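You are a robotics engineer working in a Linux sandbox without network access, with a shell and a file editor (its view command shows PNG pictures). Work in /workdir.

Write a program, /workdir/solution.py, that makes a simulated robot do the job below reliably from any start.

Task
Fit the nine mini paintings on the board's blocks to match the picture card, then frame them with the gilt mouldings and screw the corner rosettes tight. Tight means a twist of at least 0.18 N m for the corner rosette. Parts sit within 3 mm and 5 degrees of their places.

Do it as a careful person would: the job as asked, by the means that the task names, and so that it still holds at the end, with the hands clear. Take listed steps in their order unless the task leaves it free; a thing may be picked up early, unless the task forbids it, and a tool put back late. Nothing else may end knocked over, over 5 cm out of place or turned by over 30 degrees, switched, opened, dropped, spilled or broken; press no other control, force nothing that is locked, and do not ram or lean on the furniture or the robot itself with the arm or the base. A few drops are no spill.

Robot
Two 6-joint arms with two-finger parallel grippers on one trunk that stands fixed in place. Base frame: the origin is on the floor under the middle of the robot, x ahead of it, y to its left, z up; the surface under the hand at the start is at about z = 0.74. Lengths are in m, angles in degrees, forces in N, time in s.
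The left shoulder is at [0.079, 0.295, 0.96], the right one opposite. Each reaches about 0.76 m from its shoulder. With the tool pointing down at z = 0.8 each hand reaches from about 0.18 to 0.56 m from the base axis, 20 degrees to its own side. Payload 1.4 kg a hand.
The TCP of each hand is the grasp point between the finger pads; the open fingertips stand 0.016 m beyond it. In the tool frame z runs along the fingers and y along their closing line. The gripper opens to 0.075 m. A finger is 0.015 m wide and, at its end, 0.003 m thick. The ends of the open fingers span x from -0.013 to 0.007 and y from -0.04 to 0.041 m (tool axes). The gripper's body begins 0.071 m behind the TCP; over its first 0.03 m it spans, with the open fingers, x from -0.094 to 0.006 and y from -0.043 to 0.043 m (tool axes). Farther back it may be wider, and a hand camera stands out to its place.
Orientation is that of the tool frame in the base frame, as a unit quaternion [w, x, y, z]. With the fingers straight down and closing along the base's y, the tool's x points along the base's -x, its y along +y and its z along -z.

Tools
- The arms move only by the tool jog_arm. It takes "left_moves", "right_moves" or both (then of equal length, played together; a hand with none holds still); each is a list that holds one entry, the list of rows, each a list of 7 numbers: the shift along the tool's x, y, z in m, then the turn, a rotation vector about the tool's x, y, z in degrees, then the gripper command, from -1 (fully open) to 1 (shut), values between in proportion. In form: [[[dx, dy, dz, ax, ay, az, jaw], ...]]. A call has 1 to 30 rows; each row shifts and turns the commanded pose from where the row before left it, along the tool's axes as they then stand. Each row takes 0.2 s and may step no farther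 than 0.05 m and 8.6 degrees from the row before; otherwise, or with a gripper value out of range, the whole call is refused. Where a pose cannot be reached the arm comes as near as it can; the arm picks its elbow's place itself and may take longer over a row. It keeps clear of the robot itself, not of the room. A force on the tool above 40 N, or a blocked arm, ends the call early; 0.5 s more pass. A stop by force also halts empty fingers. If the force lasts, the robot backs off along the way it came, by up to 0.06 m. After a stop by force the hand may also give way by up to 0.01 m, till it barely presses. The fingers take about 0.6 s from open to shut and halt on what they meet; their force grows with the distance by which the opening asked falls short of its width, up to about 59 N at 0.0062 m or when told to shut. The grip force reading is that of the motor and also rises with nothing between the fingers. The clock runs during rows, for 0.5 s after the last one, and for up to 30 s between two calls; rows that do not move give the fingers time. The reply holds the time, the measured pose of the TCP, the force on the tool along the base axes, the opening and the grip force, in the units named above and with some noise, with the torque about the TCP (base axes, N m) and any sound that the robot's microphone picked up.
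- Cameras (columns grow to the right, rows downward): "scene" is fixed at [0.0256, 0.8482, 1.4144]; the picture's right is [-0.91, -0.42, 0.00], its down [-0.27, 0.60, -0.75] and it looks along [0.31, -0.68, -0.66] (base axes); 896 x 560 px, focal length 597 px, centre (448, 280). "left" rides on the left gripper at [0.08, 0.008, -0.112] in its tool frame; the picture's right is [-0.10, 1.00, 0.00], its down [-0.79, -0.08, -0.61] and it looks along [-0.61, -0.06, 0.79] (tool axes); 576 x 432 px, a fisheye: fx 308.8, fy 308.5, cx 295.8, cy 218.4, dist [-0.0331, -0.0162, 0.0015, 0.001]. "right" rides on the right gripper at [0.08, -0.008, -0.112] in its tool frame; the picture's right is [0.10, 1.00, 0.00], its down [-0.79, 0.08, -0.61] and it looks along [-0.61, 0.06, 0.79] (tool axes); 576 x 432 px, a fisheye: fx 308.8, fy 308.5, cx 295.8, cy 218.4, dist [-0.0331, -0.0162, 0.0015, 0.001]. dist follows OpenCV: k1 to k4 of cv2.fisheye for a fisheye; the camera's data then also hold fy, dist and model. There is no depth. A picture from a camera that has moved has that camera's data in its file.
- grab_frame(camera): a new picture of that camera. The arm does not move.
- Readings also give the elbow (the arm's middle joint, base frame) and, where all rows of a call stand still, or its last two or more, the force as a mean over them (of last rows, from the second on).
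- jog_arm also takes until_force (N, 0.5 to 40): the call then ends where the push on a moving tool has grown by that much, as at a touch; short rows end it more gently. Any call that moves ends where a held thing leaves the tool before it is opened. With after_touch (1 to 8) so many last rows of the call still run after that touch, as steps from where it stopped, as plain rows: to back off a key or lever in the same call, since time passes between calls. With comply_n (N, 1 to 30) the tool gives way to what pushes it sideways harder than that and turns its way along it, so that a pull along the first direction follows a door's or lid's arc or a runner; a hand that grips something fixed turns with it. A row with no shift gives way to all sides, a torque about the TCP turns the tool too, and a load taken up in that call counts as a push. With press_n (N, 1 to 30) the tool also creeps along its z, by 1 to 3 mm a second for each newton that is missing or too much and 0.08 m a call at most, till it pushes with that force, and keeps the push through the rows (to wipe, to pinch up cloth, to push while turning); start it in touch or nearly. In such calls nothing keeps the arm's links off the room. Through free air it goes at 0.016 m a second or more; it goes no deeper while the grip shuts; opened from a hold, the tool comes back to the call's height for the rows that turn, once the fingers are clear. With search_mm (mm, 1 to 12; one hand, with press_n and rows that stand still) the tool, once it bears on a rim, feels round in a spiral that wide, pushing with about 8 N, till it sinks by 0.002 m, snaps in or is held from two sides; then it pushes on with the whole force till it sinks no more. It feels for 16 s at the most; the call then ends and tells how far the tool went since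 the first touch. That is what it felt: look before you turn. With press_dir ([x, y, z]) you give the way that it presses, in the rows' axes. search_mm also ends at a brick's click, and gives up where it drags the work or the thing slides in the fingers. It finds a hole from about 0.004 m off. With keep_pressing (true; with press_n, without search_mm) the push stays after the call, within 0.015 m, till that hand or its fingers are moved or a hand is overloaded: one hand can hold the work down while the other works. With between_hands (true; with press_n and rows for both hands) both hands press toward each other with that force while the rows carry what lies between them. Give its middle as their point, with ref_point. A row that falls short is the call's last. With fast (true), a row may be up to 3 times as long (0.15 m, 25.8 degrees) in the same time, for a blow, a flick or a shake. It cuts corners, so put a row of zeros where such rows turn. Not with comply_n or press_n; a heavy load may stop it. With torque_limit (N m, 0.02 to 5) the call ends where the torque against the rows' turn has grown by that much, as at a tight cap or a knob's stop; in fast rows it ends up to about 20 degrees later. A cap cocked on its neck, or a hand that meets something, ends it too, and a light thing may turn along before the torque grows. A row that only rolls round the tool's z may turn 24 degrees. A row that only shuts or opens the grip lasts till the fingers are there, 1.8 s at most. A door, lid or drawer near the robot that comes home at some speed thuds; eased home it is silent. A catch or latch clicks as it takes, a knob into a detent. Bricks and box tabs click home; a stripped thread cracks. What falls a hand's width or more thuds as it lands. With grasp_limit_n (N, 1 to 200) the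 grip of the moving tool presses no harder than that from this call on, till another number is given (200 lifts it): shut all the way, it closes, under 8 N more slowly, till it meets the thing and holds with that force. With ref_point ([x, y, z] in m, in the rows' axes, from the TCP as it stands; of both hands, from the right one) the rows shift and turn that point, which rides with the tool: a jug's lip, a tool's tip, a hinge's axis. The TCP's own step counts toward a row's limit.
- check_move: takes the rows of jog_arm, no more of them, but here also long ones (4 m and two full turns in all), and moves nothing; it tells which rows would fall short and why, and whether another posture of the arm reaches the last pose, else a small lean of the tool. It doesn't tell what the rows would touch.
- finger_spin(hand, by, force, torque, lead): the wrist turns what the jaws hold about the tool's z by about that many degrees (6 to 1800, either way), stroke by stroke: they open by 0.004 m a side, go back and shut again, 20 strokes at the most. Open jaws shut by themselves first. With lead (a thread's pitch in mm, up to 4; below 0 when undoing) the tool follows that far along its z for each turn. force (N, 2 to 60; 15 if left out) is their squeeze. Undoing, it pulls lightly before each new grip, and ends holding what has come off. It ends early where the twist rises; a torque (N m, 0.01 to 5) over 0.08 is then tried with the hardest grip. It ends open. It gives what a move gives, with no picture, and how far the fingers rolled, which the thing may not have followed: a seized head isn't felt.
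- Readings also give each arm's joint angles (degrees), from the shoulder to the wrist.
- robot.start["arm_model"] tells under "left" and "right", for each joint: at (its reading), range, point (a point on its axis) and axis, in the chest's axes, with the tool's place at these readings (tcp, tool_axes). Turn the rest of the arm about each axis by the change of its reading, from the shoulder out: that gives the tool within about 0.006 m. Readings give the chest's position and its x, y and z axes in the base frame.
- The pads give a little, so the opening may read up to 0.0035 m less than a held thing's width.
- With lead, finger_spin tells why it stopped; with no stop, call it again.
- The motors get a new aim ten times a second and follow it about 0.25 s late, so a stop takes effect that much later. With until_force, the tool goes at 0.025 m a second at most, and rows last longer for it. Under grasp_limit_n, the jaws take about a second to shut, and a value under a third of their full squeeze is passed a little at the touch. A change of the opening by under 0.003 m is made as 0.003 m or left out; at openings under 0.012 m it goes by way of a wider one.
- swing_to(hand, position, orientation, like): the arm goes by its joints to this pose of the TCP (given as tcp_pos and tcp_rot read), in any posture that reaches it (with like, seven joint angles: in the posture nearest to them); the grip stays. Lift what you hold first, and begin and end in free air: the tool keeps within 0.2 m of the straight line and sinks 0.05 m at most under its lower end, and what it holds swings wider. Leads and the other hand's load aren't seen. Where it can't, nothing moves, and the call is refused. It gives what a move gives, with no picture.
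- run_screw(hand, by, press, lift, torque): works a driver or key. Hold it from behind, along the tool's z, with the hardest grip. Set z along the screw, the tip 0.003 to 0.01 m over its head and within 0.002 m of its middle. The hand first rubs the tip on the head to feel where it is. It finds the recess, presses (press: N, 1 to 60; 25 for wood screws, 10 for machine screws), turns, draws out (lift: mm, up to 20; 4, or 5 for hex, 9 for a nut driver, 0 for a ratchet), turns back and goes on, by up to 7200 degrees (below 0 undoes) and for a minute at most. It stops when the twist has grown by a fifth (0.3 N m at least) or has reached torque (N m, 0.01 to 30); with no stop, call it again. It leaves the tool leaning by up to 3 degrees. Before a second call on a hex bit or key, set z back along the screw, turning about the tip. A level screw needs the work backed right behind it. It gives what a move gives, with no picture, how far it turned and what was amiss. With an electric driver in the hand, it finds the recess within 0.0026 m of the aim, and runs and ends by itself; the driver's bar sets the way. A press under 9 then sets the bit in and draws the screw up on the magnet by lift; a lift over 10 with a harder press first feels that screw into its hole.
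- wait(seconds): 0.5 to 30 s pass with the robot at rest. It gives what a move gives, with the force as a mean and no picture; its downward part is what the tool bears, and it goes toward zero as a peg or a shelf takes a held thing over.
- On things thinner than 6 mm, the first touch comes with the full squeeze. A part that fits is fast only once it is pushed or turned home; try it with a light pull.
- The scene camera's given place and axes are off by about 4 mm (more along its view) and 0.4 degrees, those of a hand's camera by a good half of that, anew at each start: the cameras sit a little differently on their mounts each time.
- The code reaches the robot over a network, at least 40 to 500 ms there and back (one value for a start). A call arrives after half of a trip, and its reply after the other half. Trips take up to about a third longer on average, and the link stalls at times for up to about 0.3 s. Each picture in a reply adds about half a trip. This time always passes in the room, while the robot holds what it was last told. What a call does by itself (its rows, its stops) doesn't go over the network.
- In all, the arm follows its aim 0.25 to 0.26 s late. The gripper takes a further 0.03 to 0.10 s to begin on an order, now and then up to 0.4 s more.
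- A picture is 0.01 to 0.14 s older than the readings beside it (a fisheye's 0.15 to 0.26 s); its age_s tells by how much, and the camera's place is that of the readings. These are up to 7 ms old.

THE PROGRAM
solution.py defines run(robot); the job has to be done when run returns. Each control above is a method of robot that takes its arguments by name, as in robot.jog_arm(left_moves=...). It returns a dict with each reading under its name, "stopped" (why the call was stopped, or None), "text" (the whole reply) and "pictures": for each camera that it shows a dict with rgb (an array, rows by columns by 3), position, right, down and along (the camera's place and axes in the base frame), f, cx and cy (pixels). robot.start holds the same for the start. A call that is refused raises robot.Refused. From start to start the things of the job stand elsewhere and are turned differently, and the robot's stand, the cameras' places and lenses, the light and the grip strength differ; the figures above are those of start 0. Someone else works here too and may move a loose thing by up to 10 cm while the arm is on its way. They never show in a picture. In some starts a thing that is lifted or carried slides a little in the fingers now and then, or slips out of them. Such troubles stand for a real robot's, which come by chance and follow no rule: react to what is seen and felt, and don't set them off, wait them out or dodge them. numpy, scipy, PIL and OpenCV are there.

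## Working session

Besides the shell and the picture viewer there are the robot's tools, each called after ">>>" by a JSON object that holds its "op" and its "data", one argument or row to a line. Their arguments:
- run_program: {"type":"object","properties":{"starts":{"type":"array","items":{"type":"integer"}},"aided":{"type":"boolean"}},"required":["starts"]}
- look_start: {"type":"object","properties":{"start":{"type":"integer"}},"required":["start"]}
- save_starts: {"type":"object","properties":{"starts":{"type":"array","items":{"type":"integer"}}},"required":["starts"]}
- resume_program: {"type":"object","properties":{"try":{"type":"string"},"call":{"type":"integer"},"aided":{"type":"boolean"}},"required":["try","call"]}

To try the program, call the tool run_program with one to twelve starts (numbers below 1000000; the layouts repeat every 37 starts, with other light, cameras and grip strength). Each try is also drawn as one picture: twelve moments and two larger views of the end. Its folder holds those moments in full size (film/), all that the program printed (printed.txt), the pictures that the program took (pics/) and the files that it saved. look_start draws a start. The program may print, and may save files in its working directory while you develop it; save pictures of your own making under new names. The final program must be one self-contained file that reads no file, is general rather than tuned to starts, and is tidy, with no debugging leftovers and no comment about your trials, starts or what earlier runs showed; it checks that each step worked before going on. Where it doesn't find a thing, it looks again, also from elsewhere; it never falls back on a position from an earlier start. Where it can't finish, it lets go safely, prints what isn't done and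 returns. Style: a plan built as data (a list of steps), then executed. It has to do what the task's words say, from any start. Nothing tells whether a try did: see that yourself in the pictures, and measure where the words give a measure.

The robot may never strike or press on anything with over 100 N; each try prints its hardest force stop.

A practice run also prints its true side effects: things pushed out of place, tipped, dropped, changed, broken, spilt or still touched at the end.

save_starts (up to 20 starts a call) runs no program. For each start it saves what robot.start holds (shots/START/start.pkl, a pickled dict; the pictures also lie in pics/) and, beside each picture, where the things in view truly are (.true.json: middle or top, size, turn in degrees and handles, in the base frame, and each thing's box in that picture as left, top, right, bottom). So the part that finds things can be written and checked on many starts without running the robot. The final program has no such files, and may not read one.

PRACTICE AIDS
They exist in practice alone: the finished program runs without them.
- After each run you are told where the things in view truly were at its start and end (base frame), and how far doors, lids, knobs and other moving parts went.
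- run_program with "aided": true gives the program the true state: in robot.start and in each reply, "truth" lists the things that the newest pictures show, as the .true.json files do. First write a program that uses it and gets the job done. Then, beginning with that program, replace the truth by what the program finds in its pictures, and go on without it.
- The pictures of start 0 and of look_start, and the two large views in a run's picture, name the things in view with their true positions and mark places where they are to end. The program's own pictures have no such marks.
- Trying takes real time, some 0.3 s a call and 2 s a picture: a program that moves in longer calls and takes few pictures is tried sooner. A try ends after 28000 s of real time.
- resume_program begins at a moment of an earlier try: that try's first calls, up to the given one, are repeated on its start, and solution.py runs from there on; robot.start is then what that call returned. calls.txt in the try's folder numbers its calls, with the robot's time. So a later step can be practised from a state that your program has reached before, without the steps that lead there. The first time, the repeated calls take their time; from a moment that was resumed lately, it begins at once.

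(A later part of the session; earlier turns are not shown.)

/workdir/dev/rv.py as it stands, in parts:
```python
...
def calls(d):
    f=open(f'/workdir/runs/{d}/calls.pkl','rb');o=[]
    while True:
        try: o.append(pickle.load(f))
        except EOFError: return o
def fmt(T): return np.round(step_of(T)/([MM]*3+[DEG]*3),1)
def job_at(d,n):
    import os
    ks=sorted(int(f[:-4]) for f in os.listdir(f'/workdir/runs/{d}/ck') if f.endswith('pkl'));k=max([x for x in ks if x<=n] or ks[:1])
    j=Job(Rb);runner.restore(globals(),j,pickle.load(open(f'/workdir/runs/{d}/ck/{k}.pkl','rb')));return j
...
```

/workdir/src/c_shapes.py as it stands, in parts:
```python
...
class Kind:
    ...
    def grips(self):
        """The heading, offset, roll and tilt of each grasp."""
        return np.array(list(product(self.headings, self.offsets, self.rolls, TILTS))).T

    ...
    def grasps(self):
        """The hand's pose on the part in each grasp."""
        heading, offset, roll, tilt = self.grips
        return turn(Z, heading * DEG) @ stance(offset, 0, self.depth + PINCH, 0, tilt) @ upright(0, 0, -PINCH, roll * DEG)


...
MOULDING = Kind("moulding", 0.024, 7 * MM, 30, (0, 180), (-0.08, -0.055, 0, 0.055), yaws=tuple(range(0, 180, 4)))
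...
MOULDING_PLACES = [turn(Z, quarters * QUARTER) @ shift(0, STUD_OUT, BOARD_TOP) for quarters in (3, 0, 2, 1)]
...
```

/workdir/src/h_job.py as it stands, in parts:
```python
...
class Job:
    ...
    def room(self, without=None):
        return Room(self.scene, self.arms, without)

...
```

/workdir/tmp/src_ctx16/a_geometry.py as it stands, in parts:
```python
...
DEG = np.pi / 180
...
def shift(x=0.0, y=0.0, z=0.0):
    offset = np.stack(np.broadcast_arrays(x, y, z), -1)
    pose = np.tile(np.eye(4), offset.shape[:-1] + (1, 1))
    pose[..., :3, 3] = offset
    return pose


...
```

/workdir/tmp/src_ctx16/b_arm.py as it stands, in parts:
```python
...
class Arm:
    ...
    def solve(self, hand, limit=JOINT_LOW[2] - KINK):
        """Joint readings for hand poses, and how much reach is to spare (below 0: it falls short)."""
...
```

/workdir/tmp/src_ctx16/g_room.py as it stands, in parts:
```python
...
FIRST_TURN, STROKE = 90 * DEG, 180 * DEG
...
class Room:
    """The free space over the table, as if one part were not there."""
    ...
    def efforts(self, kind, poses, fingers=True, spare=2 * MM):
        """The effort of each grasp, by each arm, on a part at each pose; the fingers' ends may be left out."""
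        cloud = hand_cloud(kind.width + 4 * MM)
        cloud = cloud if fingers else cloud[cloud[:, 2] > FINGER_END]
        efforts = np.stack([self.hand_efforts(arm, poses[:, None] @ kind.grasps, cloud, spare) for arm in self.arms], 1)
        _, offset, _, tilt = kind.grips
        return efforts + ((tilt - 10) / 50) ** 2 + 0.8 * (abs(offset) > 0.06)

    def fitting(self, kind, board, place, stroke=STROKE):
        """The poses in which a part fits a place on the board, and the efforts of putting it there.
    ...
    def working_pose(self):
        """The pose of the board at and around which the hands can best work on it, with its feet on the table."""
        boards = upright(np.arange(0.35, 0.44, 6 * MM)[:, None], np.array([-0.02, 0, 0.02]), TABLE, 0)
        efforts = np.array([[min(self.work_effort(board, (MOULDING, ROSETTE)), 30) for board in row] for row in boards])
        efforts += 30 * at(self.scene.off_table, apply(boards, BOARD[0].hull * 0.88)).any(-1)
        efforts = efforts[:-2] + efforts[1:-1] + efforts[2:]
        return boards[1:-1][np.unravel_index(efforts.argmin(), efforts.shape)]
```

```bash
cd /workdir; cat dev/tm.py; for s in 7401 7405 7409 7413 7418 7423 7428 7434; do echo == $s; python dev/tm.py 055_start$s 2>&1 | tail -4 | cut -c1-400; done; ls runs/055_start7401; sed -n 168,186p runs/055_start7413/trace.txt | cut -c1-200; sed -n 240,256p runs/055_start7413/trace.txt | cut -c1-200
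```

```text
"""tm.py RUN [from]: true offsets of mouldings / rosettes in the board frame whenever they change"""
from rv import *
last={}
def rel(th):
    b=[t for t in th if 'board' in t['name']]
    if not b: return None,{}
    b=b[0];B=upright(*b['centre'][:2],TABLE,wrap(b['yaw']*DEG,QUARTER));o={}
    for t in th:
        if 'board' in t['name'] or 'paint' in t['name']: continue
        T=inv(B)@upright(*t['centre'],t['yaw']*DEG)
        if 'mould' in t['name']:
            k=min(range(4),key=lambda k:norm((MOULDING_PLACES[k]-T)[:2,3]));E=inv(MOULDING_PLACES[k])@T
            if norm(E[:2,3])<.02 and E[2,3]<.015: o['M%d'%k]=(round(E[0,3]/MM),round(E[1,3]/MM),round(wrap(yaw_of(E),np.pi)/DEG),round(t['centre'][2]/MM)-759)
        else:
            k=min(range(4),key=lambda k:norm((ROSETTE_PLACES[k]-T)[:2,3]));E=inv(ROSETTE_PLACES[k])@T
            if norm(E[:2,3])<.02: o['R%d'%k]=(round(E[0,3]/MM),round(E[1,3]/MM),round(t['centre'][2]/MM)-740,round(t['yaw']),t['tilt'])
    return b,o
if __name__=='__main__':
  for n,name,k,r in calls(sys.argv[1]):
    if name=='grab_frame' and 'truth' in r and n>=int((sys.argv+[0])[2]):
        b,o=rel(r['truth']);ch={k:v for k,v in o.items() if k not in last or max(abs(np.subtract(v,last[k])))>1}
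        if ch: print(n,b['centre'][:2],b['yaw'],ch)
        last.update(ch)
== 7401
1452 [0.387, 0.021] -96.0 {'M2': (-1, 0, 1, 0), 'R3': (-1, 0, 33, 26, 0)}
1466 [0.387, 0.021] -96.0 {'R3': (-1, 0, 32, -69, 0)}
1479 [0.388, 0.022] -96.0 {'R3': (-1, 0, 32, -71, 0)}
1529 [0.368, 0.041] -96.0 {'M1': (0, 0, 0, 0), 'M2': (1, 0, 0, 0), 'M3': (0, 0, 0, 0), 'R2': (0, 0, 32, 115, 0)}
== 7405
1347 [0.394, 0.021] 179.0 {'M1': (2, 0, 0, 0), 'R3': (0, 0, 33, 120, 0)}
1355 [0.395, 0.021] 179.0 {'R3': (0, 0, 33, -60, 0)}
1372 [0.396, 0.022] 178.0 {'M1': (0, -1, 1, 0), 'R3': (-1, -1, 32, -163, 0)}
1383 [0.396, 0.022] 178.0 {'R1': (0, 1, 32, 142, 0)}
== 7409
1563 [0.392, 0.017] -98.0 {'M2': (-2, -1, 0, 0), 'M1': (1, 3, 0, 0), 'M0': (-2, 1, 0, 0)}
1570 [0.392, 0.017] -98.0 {'R3': (-1, -1, 32, 29, 0)}
1635 [0.393, 0.018] -98.0 {'M0': (0, 0, 0, 0)}
1692 [0.419, 0.002] -97.0 {'M1': (2, 1, 0, 0), 'R3': (1, 0, 32, 29, 0)}
== 7413
1400 [0.403, 0.019] -93.0 {'R3': (0, 0, 33, -31, 0)}
1409 [0.403, 0.019] -93.0 {'R3': (0, 0, 33, 149, 0), 'R2': (0, 1, 32, -50, 0)}
1424 [0.403, 0.02] -93.0 {'R3': (1, 0, 32, 38, 0)}
1436 [0.403, 0.02] -93.0 {'R2': (-1, -1, 32, -50, 0)}
== 7418
1462 [0.398, 0.004] -93.0 {'R3': (-1, -1, 34, 119, 0)}
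1469 [0.398, 0.004] -93.0 {'R3': (0, 0, 33, -62, 0)}
1477 [0.398, 0.004] -93.0 {'R3': (0, 0, 33, 119, 0)}
1491 [0.398, 0.004] -93.0 {'R3': (0, 0, 32, 14, 0)}
== 7423
1685 [0.402, 0.014] -5.0 {'R1': (-1, -1, 32, 31, 0)}
1692 [0.402, 0.015] -6.0 {'M1': (0, -1, 0, 0), 'R1': (1, 0, 32, 31, 0), 'R2': (0, -2, 32, -75, 0)}
1724 [0.402, 0.016] -6.0 {'R2': (0, 0, 32, -75, 0)}
1805 [0.46, -0.015] -10.0 {'R1': (1, 0, 32, 27, 0), 'R2': (0, -1, 32, -79, 0)}
== 7428
1455 [0.397, 0.0] -90.0 {'M1': (1, 0, 0, 0)}
1493 [0.397, 0.0] -90.0 {'M3': (1, 0, 0, 0)}
1522 [0.397, 0.001] -90.0 {'M0': (1, 0, 0, 0), 'R0': (0, -1, 32, 108, 0), 'R1': (0, -1, 32, 18, 0)}
1692 [0.444, 0.021] -91.0 {'M2': (-1, -1, 1, 0), 'M0': (-1, 1, 0, 0), 'R0': (0, 1, 32, 108, 0), 'R1': (1, 1, 32, 17, 0)}
== 7434
1335 [0.395, -0.023] -92.0 {'M1': (2, -1, 0, 0)}
1349 [0.395, -0.023] -93.0 {'M1': (1, 1, 0, 0), 'M0': (-1, 0, 0, 0), 'R2': (1, 0, 32, 8, 0)}
1363 [0.397, -0.021] -93.0 {'M2': (1, 1, 0, 0), 'M0': (1, 1, 0, 0), 'R2': (-1, -1, 32, 8, 0)}
1370 [0.397, -0.021] -93.0 {'R2': (0, 1, 32, 8, 0)}
calls.pkl
calls.txt
ck
film
film.png
pics
printed.txt
solution.py
trace.txt
views
 416  608.0  gaps [4.3 2.5] n84 s1.00
 416  608.0  ===== lay moulding 2 real 723 cpu 102
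 416  608.0  take right moulding 11 from (0.326 -0.291 0.749 h3 t10) to (0.353 0.130 0.759 h-0 t10) final e0.2
 419  617.8    sight moulding OK [ 3.1 -2.2 -2.8  0.  -0.2 -0.1] n167 s0.90
 422  620.2    sight moulding OK [-3.6 -0.5 -0.3 -0.1 -0.1 -0. ] n161 s0.94
 424  623.4   lower [ 0.6 -0.6 -0.7 -0.1  0.1 -0.3] True
 425  624.6   grasp gap 0.0231 True
 427  626.4   see_load [ 52.4 -14.7] p9.9 s0.89
 430  633.4  see_work [ 1.4 -2.5 42.6  0.1 -0.  -0. ] B [407.1  17.8  -0.4] n1037 s0.99 F [-0.7 -1.9 -0.2] L -
 436  639.9  see_work [-3.9  9.  26.  -0.7  0.2  0.1] B [409.6  21.6  -0.5] n969 s0.94 F [1.  1.1 0. ] L -
 442  646.2  see_work [-3.9  5.7 21.5 -0.7  0.4 -0.1] B [412.7  27.1  -0.4] n940 s0.93 F [ 0.8  0.9 -0.7] L -
 444  648.9    ! jog_arm [('stopped', 'stopped in row 3 (right hand): the arm was blocked; the commanded pose is now the measured one')]
 445  650.0  SETBACK Setback('stopped in row 3 (right hand): the arm was blocked; the commanded pose is now the measured one')
 445  650.0  ===== recover real 760 cpu 105
 453  657.5  see_load -
 453  657.5  lay_down (0.589 -0.465 0.740 h-26 t0)
 455  664.4   see_load [ 52.5 -15.5] p11.0 s0.87
 457  667.5   lower [ 6.3  0.8  3.6  0.2 -1.2 -0.1] True
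 461  672.3  ===== lay moulding 3 real 781 cpu 106
 562  814.6    sight moulding OK [ 4.9  0.4  3.   0.  -0.5  0.2] n149 s0.87
 565  817.2    sight moulding OK [ 1.5  1.  -3.2 -0.  -0.1  0.3] n122 s0.71
 568  821.1   lower [-0.2  1.1 -0.3  0.   0.1  0.1] True
 569  822.3   grasp gap 0.0231 True
 571  824.1   see_load -
 574  830.4  see_work [-2.7 -1.4 43.9  0.1  0.3  0.7] B [407.1  17.5  -0.4] n1061 s0.99 F [-0.5 -2.   0.2] L -
 577  833.7  see_work [-1.8 10.5 34.4  0.2 -0.2  0.1] B [409.3  22.   -0.4] n1024 s0.95 F [-2.1 -1.9 -0.8] L -
 581  838.1    ! jog_arm [('stopped', 'stopped in row 1 (right hand): the arm was blocked; the commanded pose is now the measured one')]
 585  841.5  see_work [-12.   -1.3  14.6  -2.5   2.4  -0.2] B [410.3  23.2  -0.4] n903 s0.92 F [-0.8 -2.1 -0.1] L -
 587  844.8    ! jog_arm [('stopped', 'stopped in row 3 (right hand): the arm was blocked; the commanded pose is now the measured one')]
 588  845.8  SETBACK Setback('stopped in row 3 (right hand): the arm was blocked; the commanded pose is now the measured one')
 588  845.8  ===== recover real 968 cpu 124
 596  853.7  see_load -
 596  853.7  lay_down (0.616 -0.390 0.740 h-49 t0)
 599  861.7   see_load [ 52.  -17.1] p11.3 s0.88
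 601  864.6   lower [ 6.2  1.9  3.8  0.6 -1.  -0.3] True
 605  869.4  ===== lay moulding 2 real 991 cpu 125
```

View /workdir/runs/055_start7413/film.png

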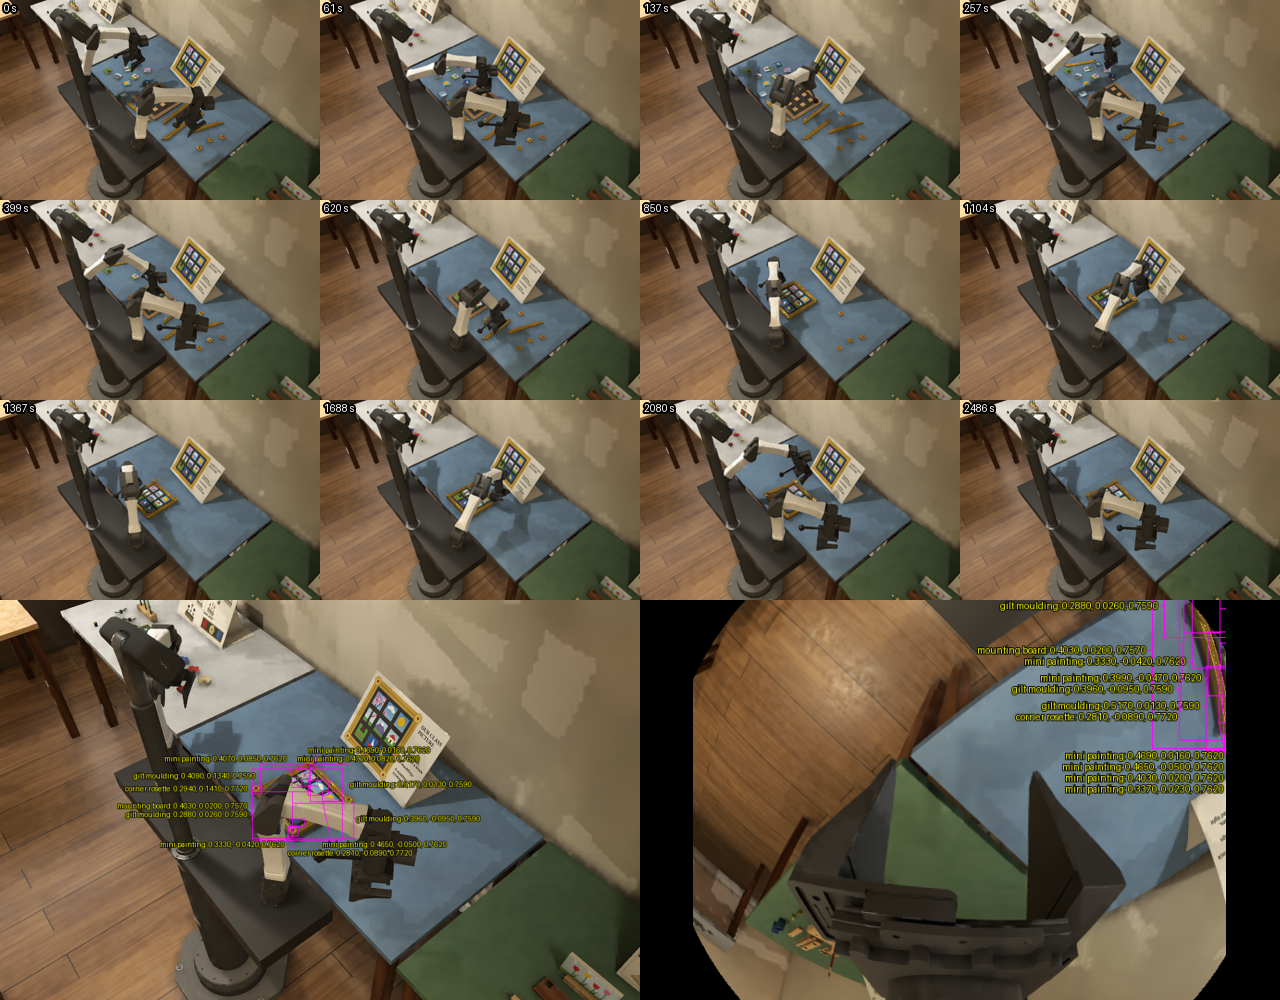

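```bash
cd /workdir/dev; cat > t_j.py <<'E'
from rv import *
d,a,b=sys.argv[1],int(sys.argv[2]),int(sys.argv[3])
for n,name,k,r in calls(d):
    if a<=n<=b and name!='grab_frame':
        s='left' if 'left_moves' in k else 'right' if 'right_moves' in k else k.get('hand',sys.argv[4])
        print(n,name,s,len(k[s+'_moves'][0]) if s+'_moves' in k else '',r.get(s+'_joint angles'),r.get(s+'_tcp_pos'),'F',r.get(s+'_wrist_force'),'T',r.get(s+'_ft_torque'),'elb',r.get(s+'_elbow'),(r.get('stopped') or '')[:60])
E
python t_j.py 055_start7413 428 452 right; python t_j.py 055_start7413 572 590 right; sed -n 256,290p ../runs/055_start7413/trace.txt | cut -c1-170; python rv.py 055_start7413 430,436,442,585 2 1
```

```text
428 jog_arm right 24 [56.3, 62.2, 0.0, 44.5, 61.8, 96.8, 59.2] [0.3406, 0.1526, 0.827] F [-0.5, -2.2, -0.1] T [0.01, 0.06, 0.03] elb [0.201, -0.0891, 1.0831] 
429 wait right  [56.3, 62.2, 0.0, 44.5, 61.8, 96.8, 59.2] [0.3406, 0.1527, 0.827] F [-0.7, -1.9, -0.2] T [-0.01, 0.01, 0.02] elb [0.201, -0.0891, 1.0831] 
431 jog_arm right 4 [57.4, 69.6, 0.0, 33.3, 66.6, 97.0, 60.4] [0.3375, 0.1672, 0.8125] F [-1.5, -2.3, -0.8] T [0.04, 0.0, 0.01] elb [0.2042, -0.0751, 1.0519] 
432 jog_arm right 2 [57.5, 70.1, 0.0, 30.2, 68.0, 96.9, 60.4] [0.34, 0.172, 0.8221] F [1.2, 2.3, 0.0] T [-0.03, 0.01, -0.01] elb [0.204, -0.0741, 1.05] 
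433 jog_arm right 2 [57.5, 70.0, 0.0, 30.9, 68.2, 96.9, 60.3] [0.3377, 0.1692, 0.8199] F [-0.2, -1.0, 0.0] T [-0.01, 0.06, -0.03] elb [0.204, -0.0741, 1.05] 
434 jog_arm right 2 [57.4, 70.3, 0.0, 31.7, 67.3, 97.0, 60.3] [0.3379, 0.1682, 0.8131] F [1.8, 1.0, -0.4] T [-0.04, 0.01, 0.02] elb [0.204, -0.0741, 1.0489] 
435 wait right  [57.5, 70.3, 0.0, 31.7, 67.3, 97.0, 60.3] [0.3379, 0.1682, 0.8132] F [1.0, 1.1, 0.0] T [0.01, 0.03, -0.01] elb [0.204, -0.0741, 1.0489] 
437 jog_arm right 3 [57.2, 73.0, 0.0, 23.2, 70.8, 96.9, 60.4] [0.3455, 0.1773, 0.8283] F [-1.4, -1.6, 1.7] T [0.05, 0.09, -0.05] elb [0.207, -0.071, 1.0371] 
438 jog_arm right 2 [57.1, 73.7, 0.0, 26.1, 71.4, 96.4, 60.4] [0.3376, 0.164, 0.8071] F [-1.1, -2.6, -0.7] T [0.0, 0.01, -0.03] elb [0.2088, -0.0711, 1.0339] 
439 jog_arm right 2 [57.0, 72.4, 0.0, 25.2, 70.4, 96.9, 60.3] [0.3451, 0.1729, 0.8234] F [-0.7, -1.6, 0.1] T [0.02, 0.03, -0.02] elb [0.2081, -0.0718, 1.04] 
440 jog_arm right 2 [57.2, 73.8, 0.0, 25.6, 70.2, 96.8, 60.3] [0.3407, 0.1704, 0.809] F [0.6, 0.6, 0.2] T [0.02, 0.09, -0.02] elb [0.2081, -0.0701, 1.034] 
441 wait right  [57.3, 73.7, 0.0, 25.8, 70.1, 96.8, 60.3] [0.3404, 0.1704, 0.8091] F [0.8, 0.9, -0.7] T [0.01, 0.03, 0.01] elb [0.2081, -0.0701, 1.034] 
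443 jog_arm right 3 [57.3, 72.1, 0.0, 27.0, 70.0, 96.6, 60.8] [0.3399, 0.1712, 0.8188] F [-6.3, -12.5, 6.3] T [0.02, 0.06, 0.06] elb [0.2062, -0.072, 1.0411] 
444 jog_arm right 3 [57.2, 73.5, 0.0, 29.6, 70.4, 96.4, 60.8] [0.3318, 0.1569, 0.7931] F [1.4, 3.1, -0.2] T [-0.03, 0.02, 0.02] elb [0.2079, -0.0702, 1.0349] stopped in row 3 (right hand): the arm was blocked; the comm
445 wait right  [57.2, 73.6, 0.0, 29.0, 70.2, 96.4, 60.8] [0.3329, 0.1601, 0.795] F [1.4, 1.4, -0.7] T [0.0, 0.04, -0.01] elb [0.2079, -0.0701, 1.0338] 
446 wait right  [57.2, 73.1, 0.0, 28.7, 69.7, 96.4, 60.8] [0.3362, 0.1641, 0.8015] F [2.8, 2.4, 1.6] T [0.01, 0.14, -0.04] elb [0.208, -0.0711, 1.0369] 
447 jog_arm left 2 [-52.4, -3.6, 0.0, 104.1, 75.1, 91.5, -6.8] [0.1927, 0.4879, 0.995] F [-0.5, 0.7, -0.2] T [-0.01, 0.0, 0.0] elb [0.0617, 0.3031, 1.2231] 
448 swing_to left  [-52.4, -3.6, 0.0, 104.1, 75.1, 91.5, -6.8] [0.1927, 0.4879, 0.995] F [-0.2, -0.2, 0.1] T [-0.02, -0.01, 0.0] elb [0.0617, 0.3031, 1.2231] 
449 wait right  [57.2, 73.0, 0.0, 28.8, 69.7, 96.4, 60.8] [0.3361, 0.1639, 0.8015] F [1.8, 2.9, 1.1] T [-0.01, 0.13, -0.03] elb [0.208, -0.0711, 1.0369] 
450 jog_arm right 4 [57.0, 70.3, 0.0, 23.5, 71.9, 96.5, 60.7] [0.3464, 0.177, 0.8513] F [-1.9, -3.7, -0.2] T [0.17, -0.07, -0.02] elb [0.2058, -0.0751, 1.049] 
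451 swing_to right  [57.2, 71.4, 0.0, 25.7, 71.5, 96.5, 60.8] [0.3413, 0.1709, 0.831] F [0.2, 1.1, -0.5] T [0.02, 0.03, -0.01] elb [0.2069, -0.0729, 1.0439] 
452 wait right  [57.1, 71.3, 0.0, 25.0, 71.4, 96.5, 60.8] [0.3433, 0.1733, 0.8346] F [0.8, 1.8, -0.3] T [-0.02, 0.03, -0.01] elb [0.2069, -0.0729, 1.0439] 
572 jog_arm right 20 [56.7, 62.3, 0.0, 43.6, 62.6, 96.6, 58.5] [0.3368, 0.1545, 0.8299] F [-0.7, -1.0, -1.7] T [0.02, 0.0, -0.01] elb [0.1988, -0.0879, 1.083] 
573 wait right  [56.7, 62.3, 0.0, 43.6, 62.6, 96.6, 58.5] [0.3368, 0.1546, 0.8299] F [-0.5, -2.0, 0.2] T [-0.01, 0.02, -0.02] elb [0.1988, -0.0879, 1.083] 
575 jog_arm right 3 [57.5, 69.7, 0.0, 31.7, 67.1, 97.0, 59.9] [0.3391, 0.1707, 0.819] F [-1.5, -2.9, -0.9] T [0.03, 0.0, -0.02] elb [0.204, -0.074, 1.0519] 
576 wait right  [57.5, 69.7, 0.0, 31.1, 67.4, 97.0, 59.9] [0.3392, 0.1711, 0.8214] F [-2.1, -1.9, -0.8] T [-0.01, 0.03, 0.02] elb [0.204, -0.074, 1.0519] 
578 jog_arm right 3 [57.5, 72.7, 0.0, 23.8, 70.1, 96.9, 60.3] [0.3445, 0.1799, 0.8286] F [-0.5, -1.6, 0.6] T [0.03, 0.03, -0.06] elb [0.2059, -0.0711, 1.0392] 
579 jog_arm right 2 [57.5, 73.9, 0.0, 25.7, 71.5, 96.8, 60.0] [0.3359, 0.166, 0.8077] F [0.0, -1.6, 1.0] T [-0.04, 0.07, -0.06] elb [0.2069, -0.0691, 1.0331] 
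580 jog_arm right 2 [57.4, 72.2, 0.0, 29.9, 70.5, 96.3, 60.2] [0.3307, 0.1598, 0.8036] F [-11.9, -21.5, 6.4] T [0.04, 0.08, 0.06] elb [0.2059, -0.071, 1.0408] 
581 jog_arm right 2 [57.4, 73.4, 0.0, 28.8, 71.7, 96.2, 60.2] [0.3283, 0.1564, 0.7978] F [0.2, 2.4, 0.2] T [0.01, 0.07, 0.03] elb [0.207, -0.0701, 1.035] stopped in row 1 (right hand): the arm was blocked; the comm
582 wait right  [57.4, 74.4, 0.0, 28.3, 71.3, 96.2, 60.2] [0.329, 0.1573, 0.7916] F [2.2, 2.6, 0.1] T [-0.01, 0.11, 0.01] elb [0.2079, -0.0688, 1.031] 
583 swing_to right  [57.3, 73.0, 0.0, 28.8, 70.4, 96.1, 60.1] [0.3322, 0.162, 0.8019] F [-2.8, -3.1, -0.2] T [0.0, -0.1, 0.05] elb [0.207, -0.0709, 1.0371] 
584 wait right  [57.3, 73.0, 0.0, 28.8, 70.4, 96.1, 60.1] [0.3322, 0.1619, 0.802] F [-0.8, -2.1, -0.1] T [-0.05, 0.01, 0.0] elb [0.207, -0.0709, 1.0371] 
586 jog_arm right 4 [57.2, 72.1, 0.0, 27.2, 69.7, 96.6, 60.0] [0.3406, 0.1704, 0.817] F [-5.6, -9.6, 3.5] T [-0.01, -0.09, 0.06] elb [0.2071, -0.072, 1.0411] 
587 jog_arm right 3 [57.2, 73.4, 0.0, 29.7, 70.7, 96.4, 60.0] [0.3304, 0.1558, 0.7938] F [1.7, 3.0, 2.3] T [-0.06, 0.12, 0.02] elb [0.2079, -0.0699, 1.0349] stopped in row 3 (right hand): the arm was blocked; the comm
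588 wait right  [57.2, 73.8, 0.0, 29.7, 70.1, 96.4, 60.0] [0.3312, 0.157, 0.7901] F [1.4, 2.6, -1.0] T [-0.01, 0.05, 0.01] elb [0.2081, -0.07, 1.0342] 
589 wait right  [57.2, 72.6, 0.0, 29.4, 68.8, 96.4, 60.0] [0.3367, 0.1655, 0.8031] F [2.4, 3.2, 2.9] T [-0.03, 0.2, -0.04] elb [0.2069, -0.0709, 1.039] 
590 jog_arm left 2 [-52.4, -3.6, 0.0, 104.5, 75.3, 91.8, -6.4] [0.1911, 0.4864, 0.9936] F [-0.2, 0.6, -0.3] T [-0.02, -0.01, -0.02] elb [0.0619, 0.3029, 1.223] 
 605  869.4  ===== lay moulding 2 real 991 cpu 125
 605  869.4  take right moulding 15 from (0.586 -0.352 0.751 h-49 t20) to (0.357 0.138 0.759 h-0 t20) final e1.3
 607  871.9    sight moulding OK [ 1.1  1.5 -3.1 -0.1 -0.3  0.5] n169 s0.91
 610  874.3    sight moulding OK [-0.7 -1.4 -1.3 -0.1  0.1 -0. ] n167 s0.90
 614  879.5   lower [-1.4 -0.9 -1.   0.  -0.1  0. ] True
 618  883.5   grasp gap 0.0231 True
 620  885.1   see_load [ 46.8 -25.1] p20.5 s0.82
 623  891.6  see_work [ 4.5  5.9 44.2 -0.1 -0.1 -0.3] B [406.5  17.2  -0.3] n1037 s0.92 F [-1.1 -1.6 -0.1] L -
 627  896.0  see_work [-0.2 17.3 33.6  0.  -0.   0.4] B [406.4  16.9  -0.3] n987 s0.93 F [ 0.1 -1.4 -0.3] L -
 630  899.4  see_work [ 0.1 16.6  4.2 -0.1 -0.1  0. ] B [406.1  16.3  -0.4] n889 s0.97 F [-0.3 -0.6  0.8] L -
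 630  899.4  steer
 632  901.9   see_work [-0.1  4.8 -0.2  0.7 -0.1 -0.3] B [406.4  15.5  -0.4] n838 s0.97 F [ 1.   2.4 -0.4] L -
 634  904.2   see_work [ 0.5  2.2 -0.   1.5 -0.6 -0.2] B [406.6  15.3  -0.4] n824 s0.97 F [ 0.5  2.  -0.9] L -
 636  906.3   see_work [ 0.4 -0.2  1.2  1.4 -0.5  0. ] B [406.5  15.1  -0.4] n812 s0.96 F [ 0.3  2.7 -1.2] L -
 636  906.3  steer
 638  908.4   see_work [ 1.1  3.9 -0.4  0.6  0.1 -0.3] B [405.8  15.7  -0.4] n836 s0.97 F [-0.2 -0.5  0.2] L -
 640  910.3   see_work [ 0.8  3.5 -1.6  0.7 -0.  -0.3] B [406.   15.9  -0.4] n823 s0.97 F [0.8 1.2 0.4] L -
 642  912.2   see_work [ 0.6  3.2 -1.5  0.8 -0.1 -0.1] B [406.4  15.8  -0.4] n829 s0.97 F [0.9 1.9 0. ] L -
 644  914.3   see_work [ 0.4  2.2 -0.9  1.3 -0.4 -0.1] B [406.4  15.3  -0.4] n820 s0.97 F [ 0.5  2.6 -0.5] L -
 652  930.3  look_at left (0.406 0.162 0.877 h-90 t20) eye [  8. 152. 224.] n945 s0.86
 652  930.3  gaps [6.2 3.2] n68 s1.00
 652  930.3  nudge -0.06 0.002 0.03
 655  937.1   lower [-0.7 -0.3 -0.4 -0.1  0.1  0.1] True
 659  944.0  look_at left (0.407 0.125 0.831 h-90 t5) eye [  8.  81. 205.] n844 s0.86
 659  944.0  gaps [0.5 1.8] n68 s1.00
 659  944.0  ===== start rosette 1 real 1070 cpu 133
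 659  944.0  take right rosette 16 from (0.588 -0.290 0.742 h-0 t10) to (0.308 -0.144 0.743 h-70 t10) stage e2.3
 663  954.8    sight rosette OK [ 9.3  1.2  0.4  0.1 -0.5 -0. ] n63 s0.98
 667  958.6    sight rosette OK [ 1.2 -0.3  1.   0.  -0.5 -0. ] n63 s0.98
 668  960.6   lower [-4.2  0.   0.5 -0.1  0.9  0.2] True
 672  964.7   grasp gap 0.0308 True
 675  968.0   see_load [-4.5 -1.2] p10.1 s0.94
 675  968.0  lay_down (0.308 -0.144 0.740 h-70 t0)
 677  973.1   see_load [-4.3 -1.3] p9.7 s0.98
 679  976.1   lower [ 0.7 -2.5  1.1 -0.2  0.1  0.3] True
```

View /workdir/tmp/a.png

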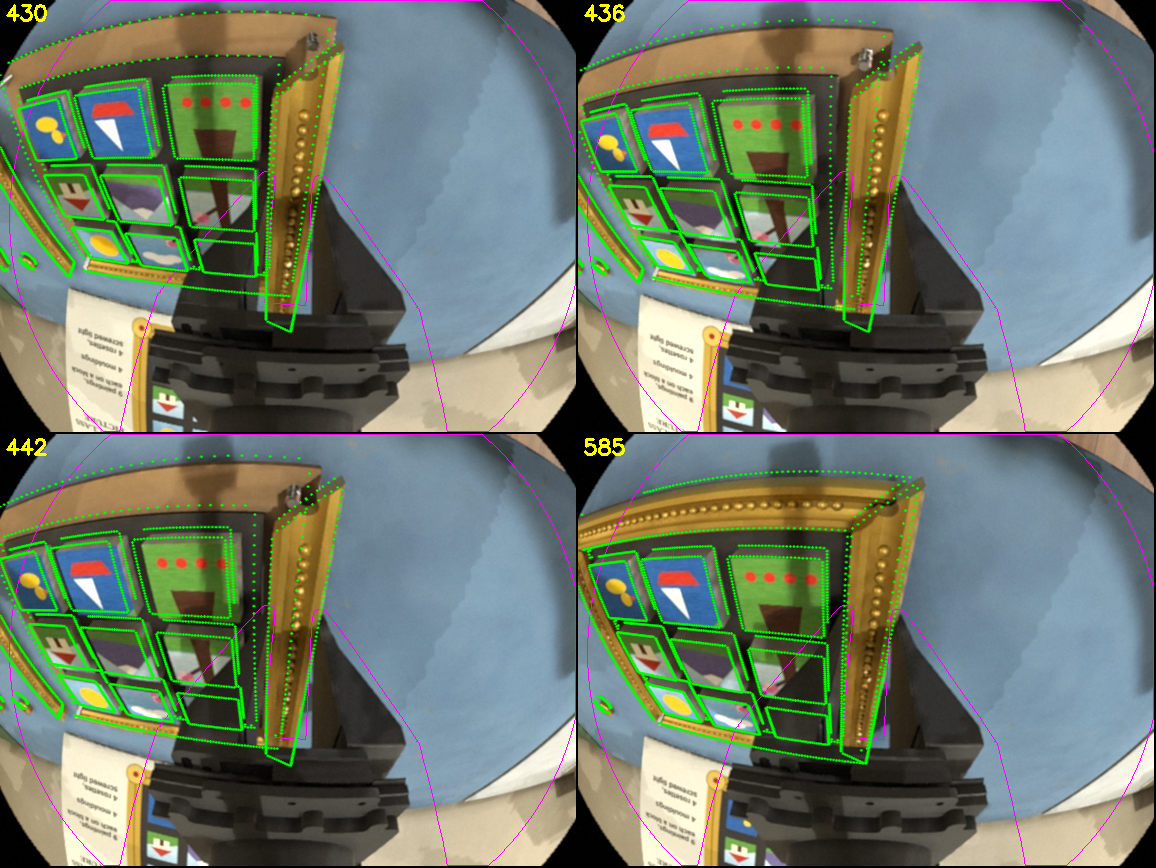

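```bash
cd /workdir/dev; cat > t_out.py <<'E'
from rv import *
old=Room.fitting
def new(self,kind,board,place,stroke=STROKE):
    poses,e=old(self,kind,board,place,stroke)
    if kind is MOULDING: e=e+np.minimum(self.efforts(kind,poses@shift(0,0.016),False),3)-np.minimum(self.efforts(kind,poses,False),3)
    return poses,e
def new2(self,kind,board,place,stroke=STROKE):
    poses,e=old(self,kind,board,place,stroke)
    if kind is MOULDING: e=np.maximum(e,np.minimum(old(self,kind,board,place@shift(0,0.016),stroke)[1],3))
    return poses,e
for s in (7401,7405,7409,7413,7418,7423,7428,7434):
    j=job_at('055_start%d'%s,400);S=j.scene
    for f in (old,new2):
        Room.fitting=f;r=j.room();row=[]
        for pl in MOULDING_PLACES:
            P,e=r.fitting(MOULDING,S.board,pl)
            for ai in (1,0):
                g=e[0,ai].argmin()
                if np.isfinite(e[0,ai,g]):
                    a=j.arms[ai];el=a.solve(P[0]@shift(0,.016,.004)@MOULDING.grasps[g])[0][2]/DEG
                    row.append('%s t%d e%.1f el%d'%(a.name[0],MOULDING.grips[3][g],e[0,ai,g],el))
            row.append('|')
        j2=job_at('055_start%d'%s,80)
        print(s,f.__name__,*row,fmt(j2.room().working_pose())[:2])
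E
python t_out.py
```

```text
7401 fitting r t20 e0.2 el41 l t20 e0.2 el51 | r t20 e0.2 el47 l t10 e0.0 el119 | r t10 e0.0 el114 l t10 e0.0 el52 | r t10 e0.0 el115 l t10 e0.0 el123 | [392.  20.]
7401 new2 r t30 e0.8 el56 l t20 e0.3 el51 | r t20 e0.5 el47 l t10 e0.0 el119 | r t10 e0.0 el114 l t10 e0.0 el52 | r t10 e0.0 el115 l t10 e0.0 el123 | [392.  20.]
7405 fitting r t30 e0.8 el49 l t10 e0.0 el49 | r t20 e0.2 el42 l t10 e0.0 el123 | r t10 e0.0 el112 l t10 e0.0 el60 | r t10 e0.0 el113 l t10 e0.0 el127 | [398.  20.]
7405 new2 r t30 e1.1 el49 l t20 e0.2 el61 | r t30 e0.8 el58 l t10 e0.0 el123 | r t10 e0.0 el112 l t10 e0.0 el60 | r t10 e0.0 el113 l t10 e0.0 el127 | [398.  20.]
7409 fitting r t20 e0.4 el37 l t10 e0.0 el47 | r t20 e0.2 el47 l t10 e0.0 el122 | r t10 e0.0 el113 l t10 e0.0 el56 | r t10 e0.0 el115 l t10 e0.0 el125 | [398.  20.]
7409 new2 r t30 e0.8 el53 l t20 e0.2 el59 | r t20 e0.6 el47 l t10 e0.0 el122 | r t10 e0.0 el113 l t10 e0.0 el56 | r t10 e0.0 el115 l t10 e0.0 el125 | [398.  20.]
7413 fitting r t20 e0.2 el54 l t10 e0.0 el42 | r t10 e0.2 el37 l t10 e0.0 el121 | r t10 e0.0 el118 l t10 e0.0 el54 | r t10 e0.0 el118 l t10 e0.0 el124 | [404.  20.]
7413 new2 r t20 e0.2 el54 l t20 e0.2 el56 | r t20 e0.2 el54 l t10 e0.0 el121 | r t10 e0.0 el118 l t10 e0.0 el54 | r t10 e0.0 el118 l t10 e0.0 el124 | [410.  20.]
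7418 fitting r t10 e0.1 el40 l t20 e0.8 el29 | r t10 e0.0 el44 l t10 e0.0 el113 | r t10 e0.0 el120 l t20 e0.2 el53 | r t10 e0.0 el121 l t10 e0.0 el116 | [392.   0.]
7418 new2 r t20 e0.2 el55 l t30 e1.2 el47 | r t20 e0.2 el59 l t10 e0.0 el113 | r t10 e0.0 el120 l t20 e0.2 el53 | r t10 e0.0 el121 l t10 e0.0 el116 | [392.  20.]
7423 fitting r t20 e0.2 el46 l t10 e0.1 el39 | r t20 e0.2 el43 l t10 e0.0 el120 | r t10 e0.0 el115 l t10 e0.0 el57 | r t10 e0.0 el115 l t10 e0.0 el124 | [404.  20.]
7423 new2 r t20 e0.7 el46 l t20 e0.2 el53 | r t30 e0.8 el58 l t10 e0.0 el120 | r t10 e0.0 el115 l t10 e0.0 el57 | r t10 e0.0 el115 l t10 e0.0 el124 | [398.  20.]
7428 fitting r t30 e0.8 el45 l t20 e0.3 el39 | r t20 e0.2 el54 l t10 e0.0 el115 | r t10 e0.0 el112 l t20 e0.2 el53 | r t10 e0.0 el117 l t10 e0.0 el118 | [398.   0.]
7428 new2 r t30 e1.5 el45 l t30 e0.8 el54 | r t20 e0.2 el54 l t10 e0.0 el115 | r t10 e0.0 el112 l t20 e0.2 el53 | r t10 e0.0 el117 l t10 e0.0 el118 | [398.   0.]
7434 fitting r t10 e0.0 el43 l t20 e0.2 el46 | r t10 e0.0 el55 l t10 e0.0 el116 | r t10 e0.0 el121 l t20 e0.2 el48 | r t10 e0.0 el125 l t10 e0.0 el116 | [398. -20.]
7434 new2 r t20 e0.2 el56 l t20 e0.7 el46 | r t10 e0.0 el55 l t10 e0.0 el116 | r t10 e0.0 el121 l t20 e0.5 el48 | r t10 e0.0 el125 l t10 e0.0 el116 | [398.  20.]
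```

>>> {"op": "look_start", "data": {
  "start": 7423
}}

```text
clock: 0.0
left_tcp_pos: [0.2731, 0.4514, 0.958]
left_tcp_rot: [-0.002, 0.0, 1.0, 0.003]
left_wrist_force: [0.1, 0.4, 0.8]
left_ft_torque: [0.02, 0.01, 0.02]
left_gripper_width: 0.075
left_gripper_force: 0.1
left_joint angles: [-30.2, 5.9, 0.0, 103.4, 70.6, 90.4, -30.2]
left_elbow: [0.1011, 0.3241, 1.2229]
right_tcp_pos: [0.2836, -0.1747, 1.0202]
right_tcp_rot: [0.0, -0.001, 1.0, 0.004]
right_wrist_force: [-0.1, 0.2, 0.1]
right_ft_torque: [0.01, 0.01, -0.04]
right_gripper_width: 0.075
right_gripper_force: 0.1
right_joint angles: [24.8, 5.5, 0.0, 89.7, 84.6, 89.5, 24.7]
right_elbow: [0.1009, -0.2808, 1.2231]
chest position: [-0.0001, -0.0, 0.9599]
chest axes: [[1.0, 0.0, 0.0], [0.0, 1.0, 0.0], [0.0, 0.0, 1.0]]
pictures: runs/056_start7423/pics/000_scene.png, runs/056_start7423/pics/000_right.png, runs/056_start7423/pics/000_left.png
```

View /workdir/runs/056_start7423/pics/000_scene.png

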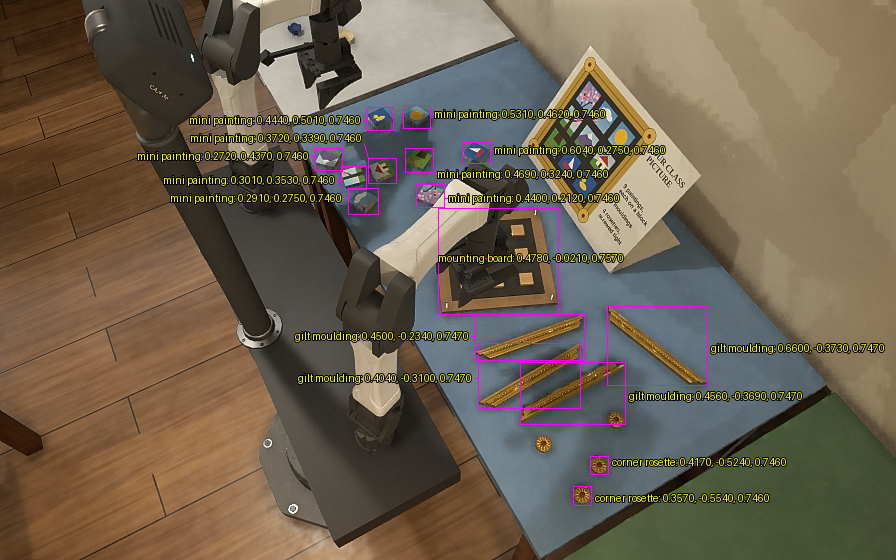

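View /workdir/runs/055_start7423/film.png

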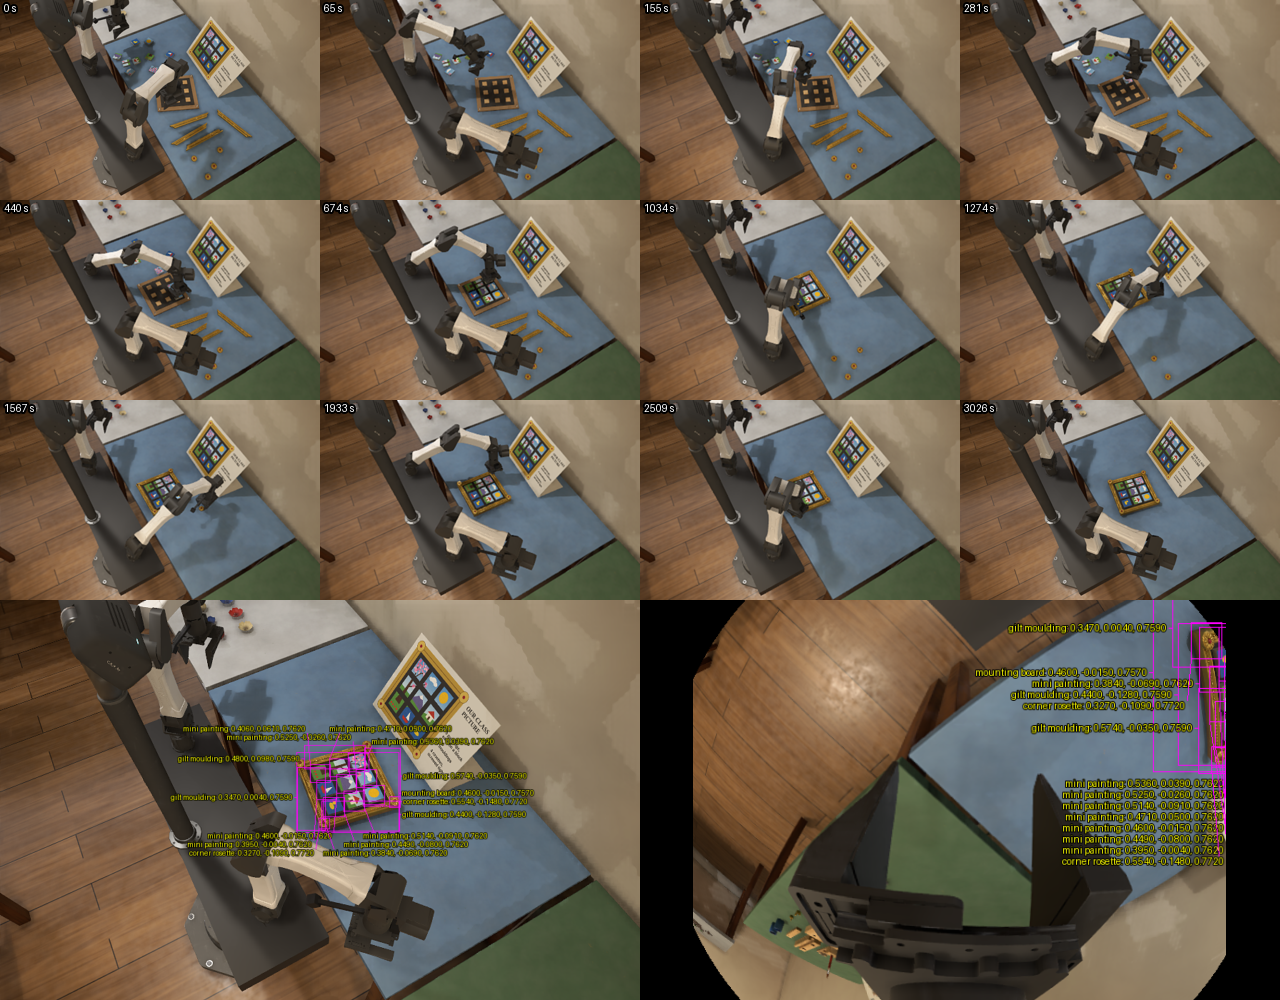

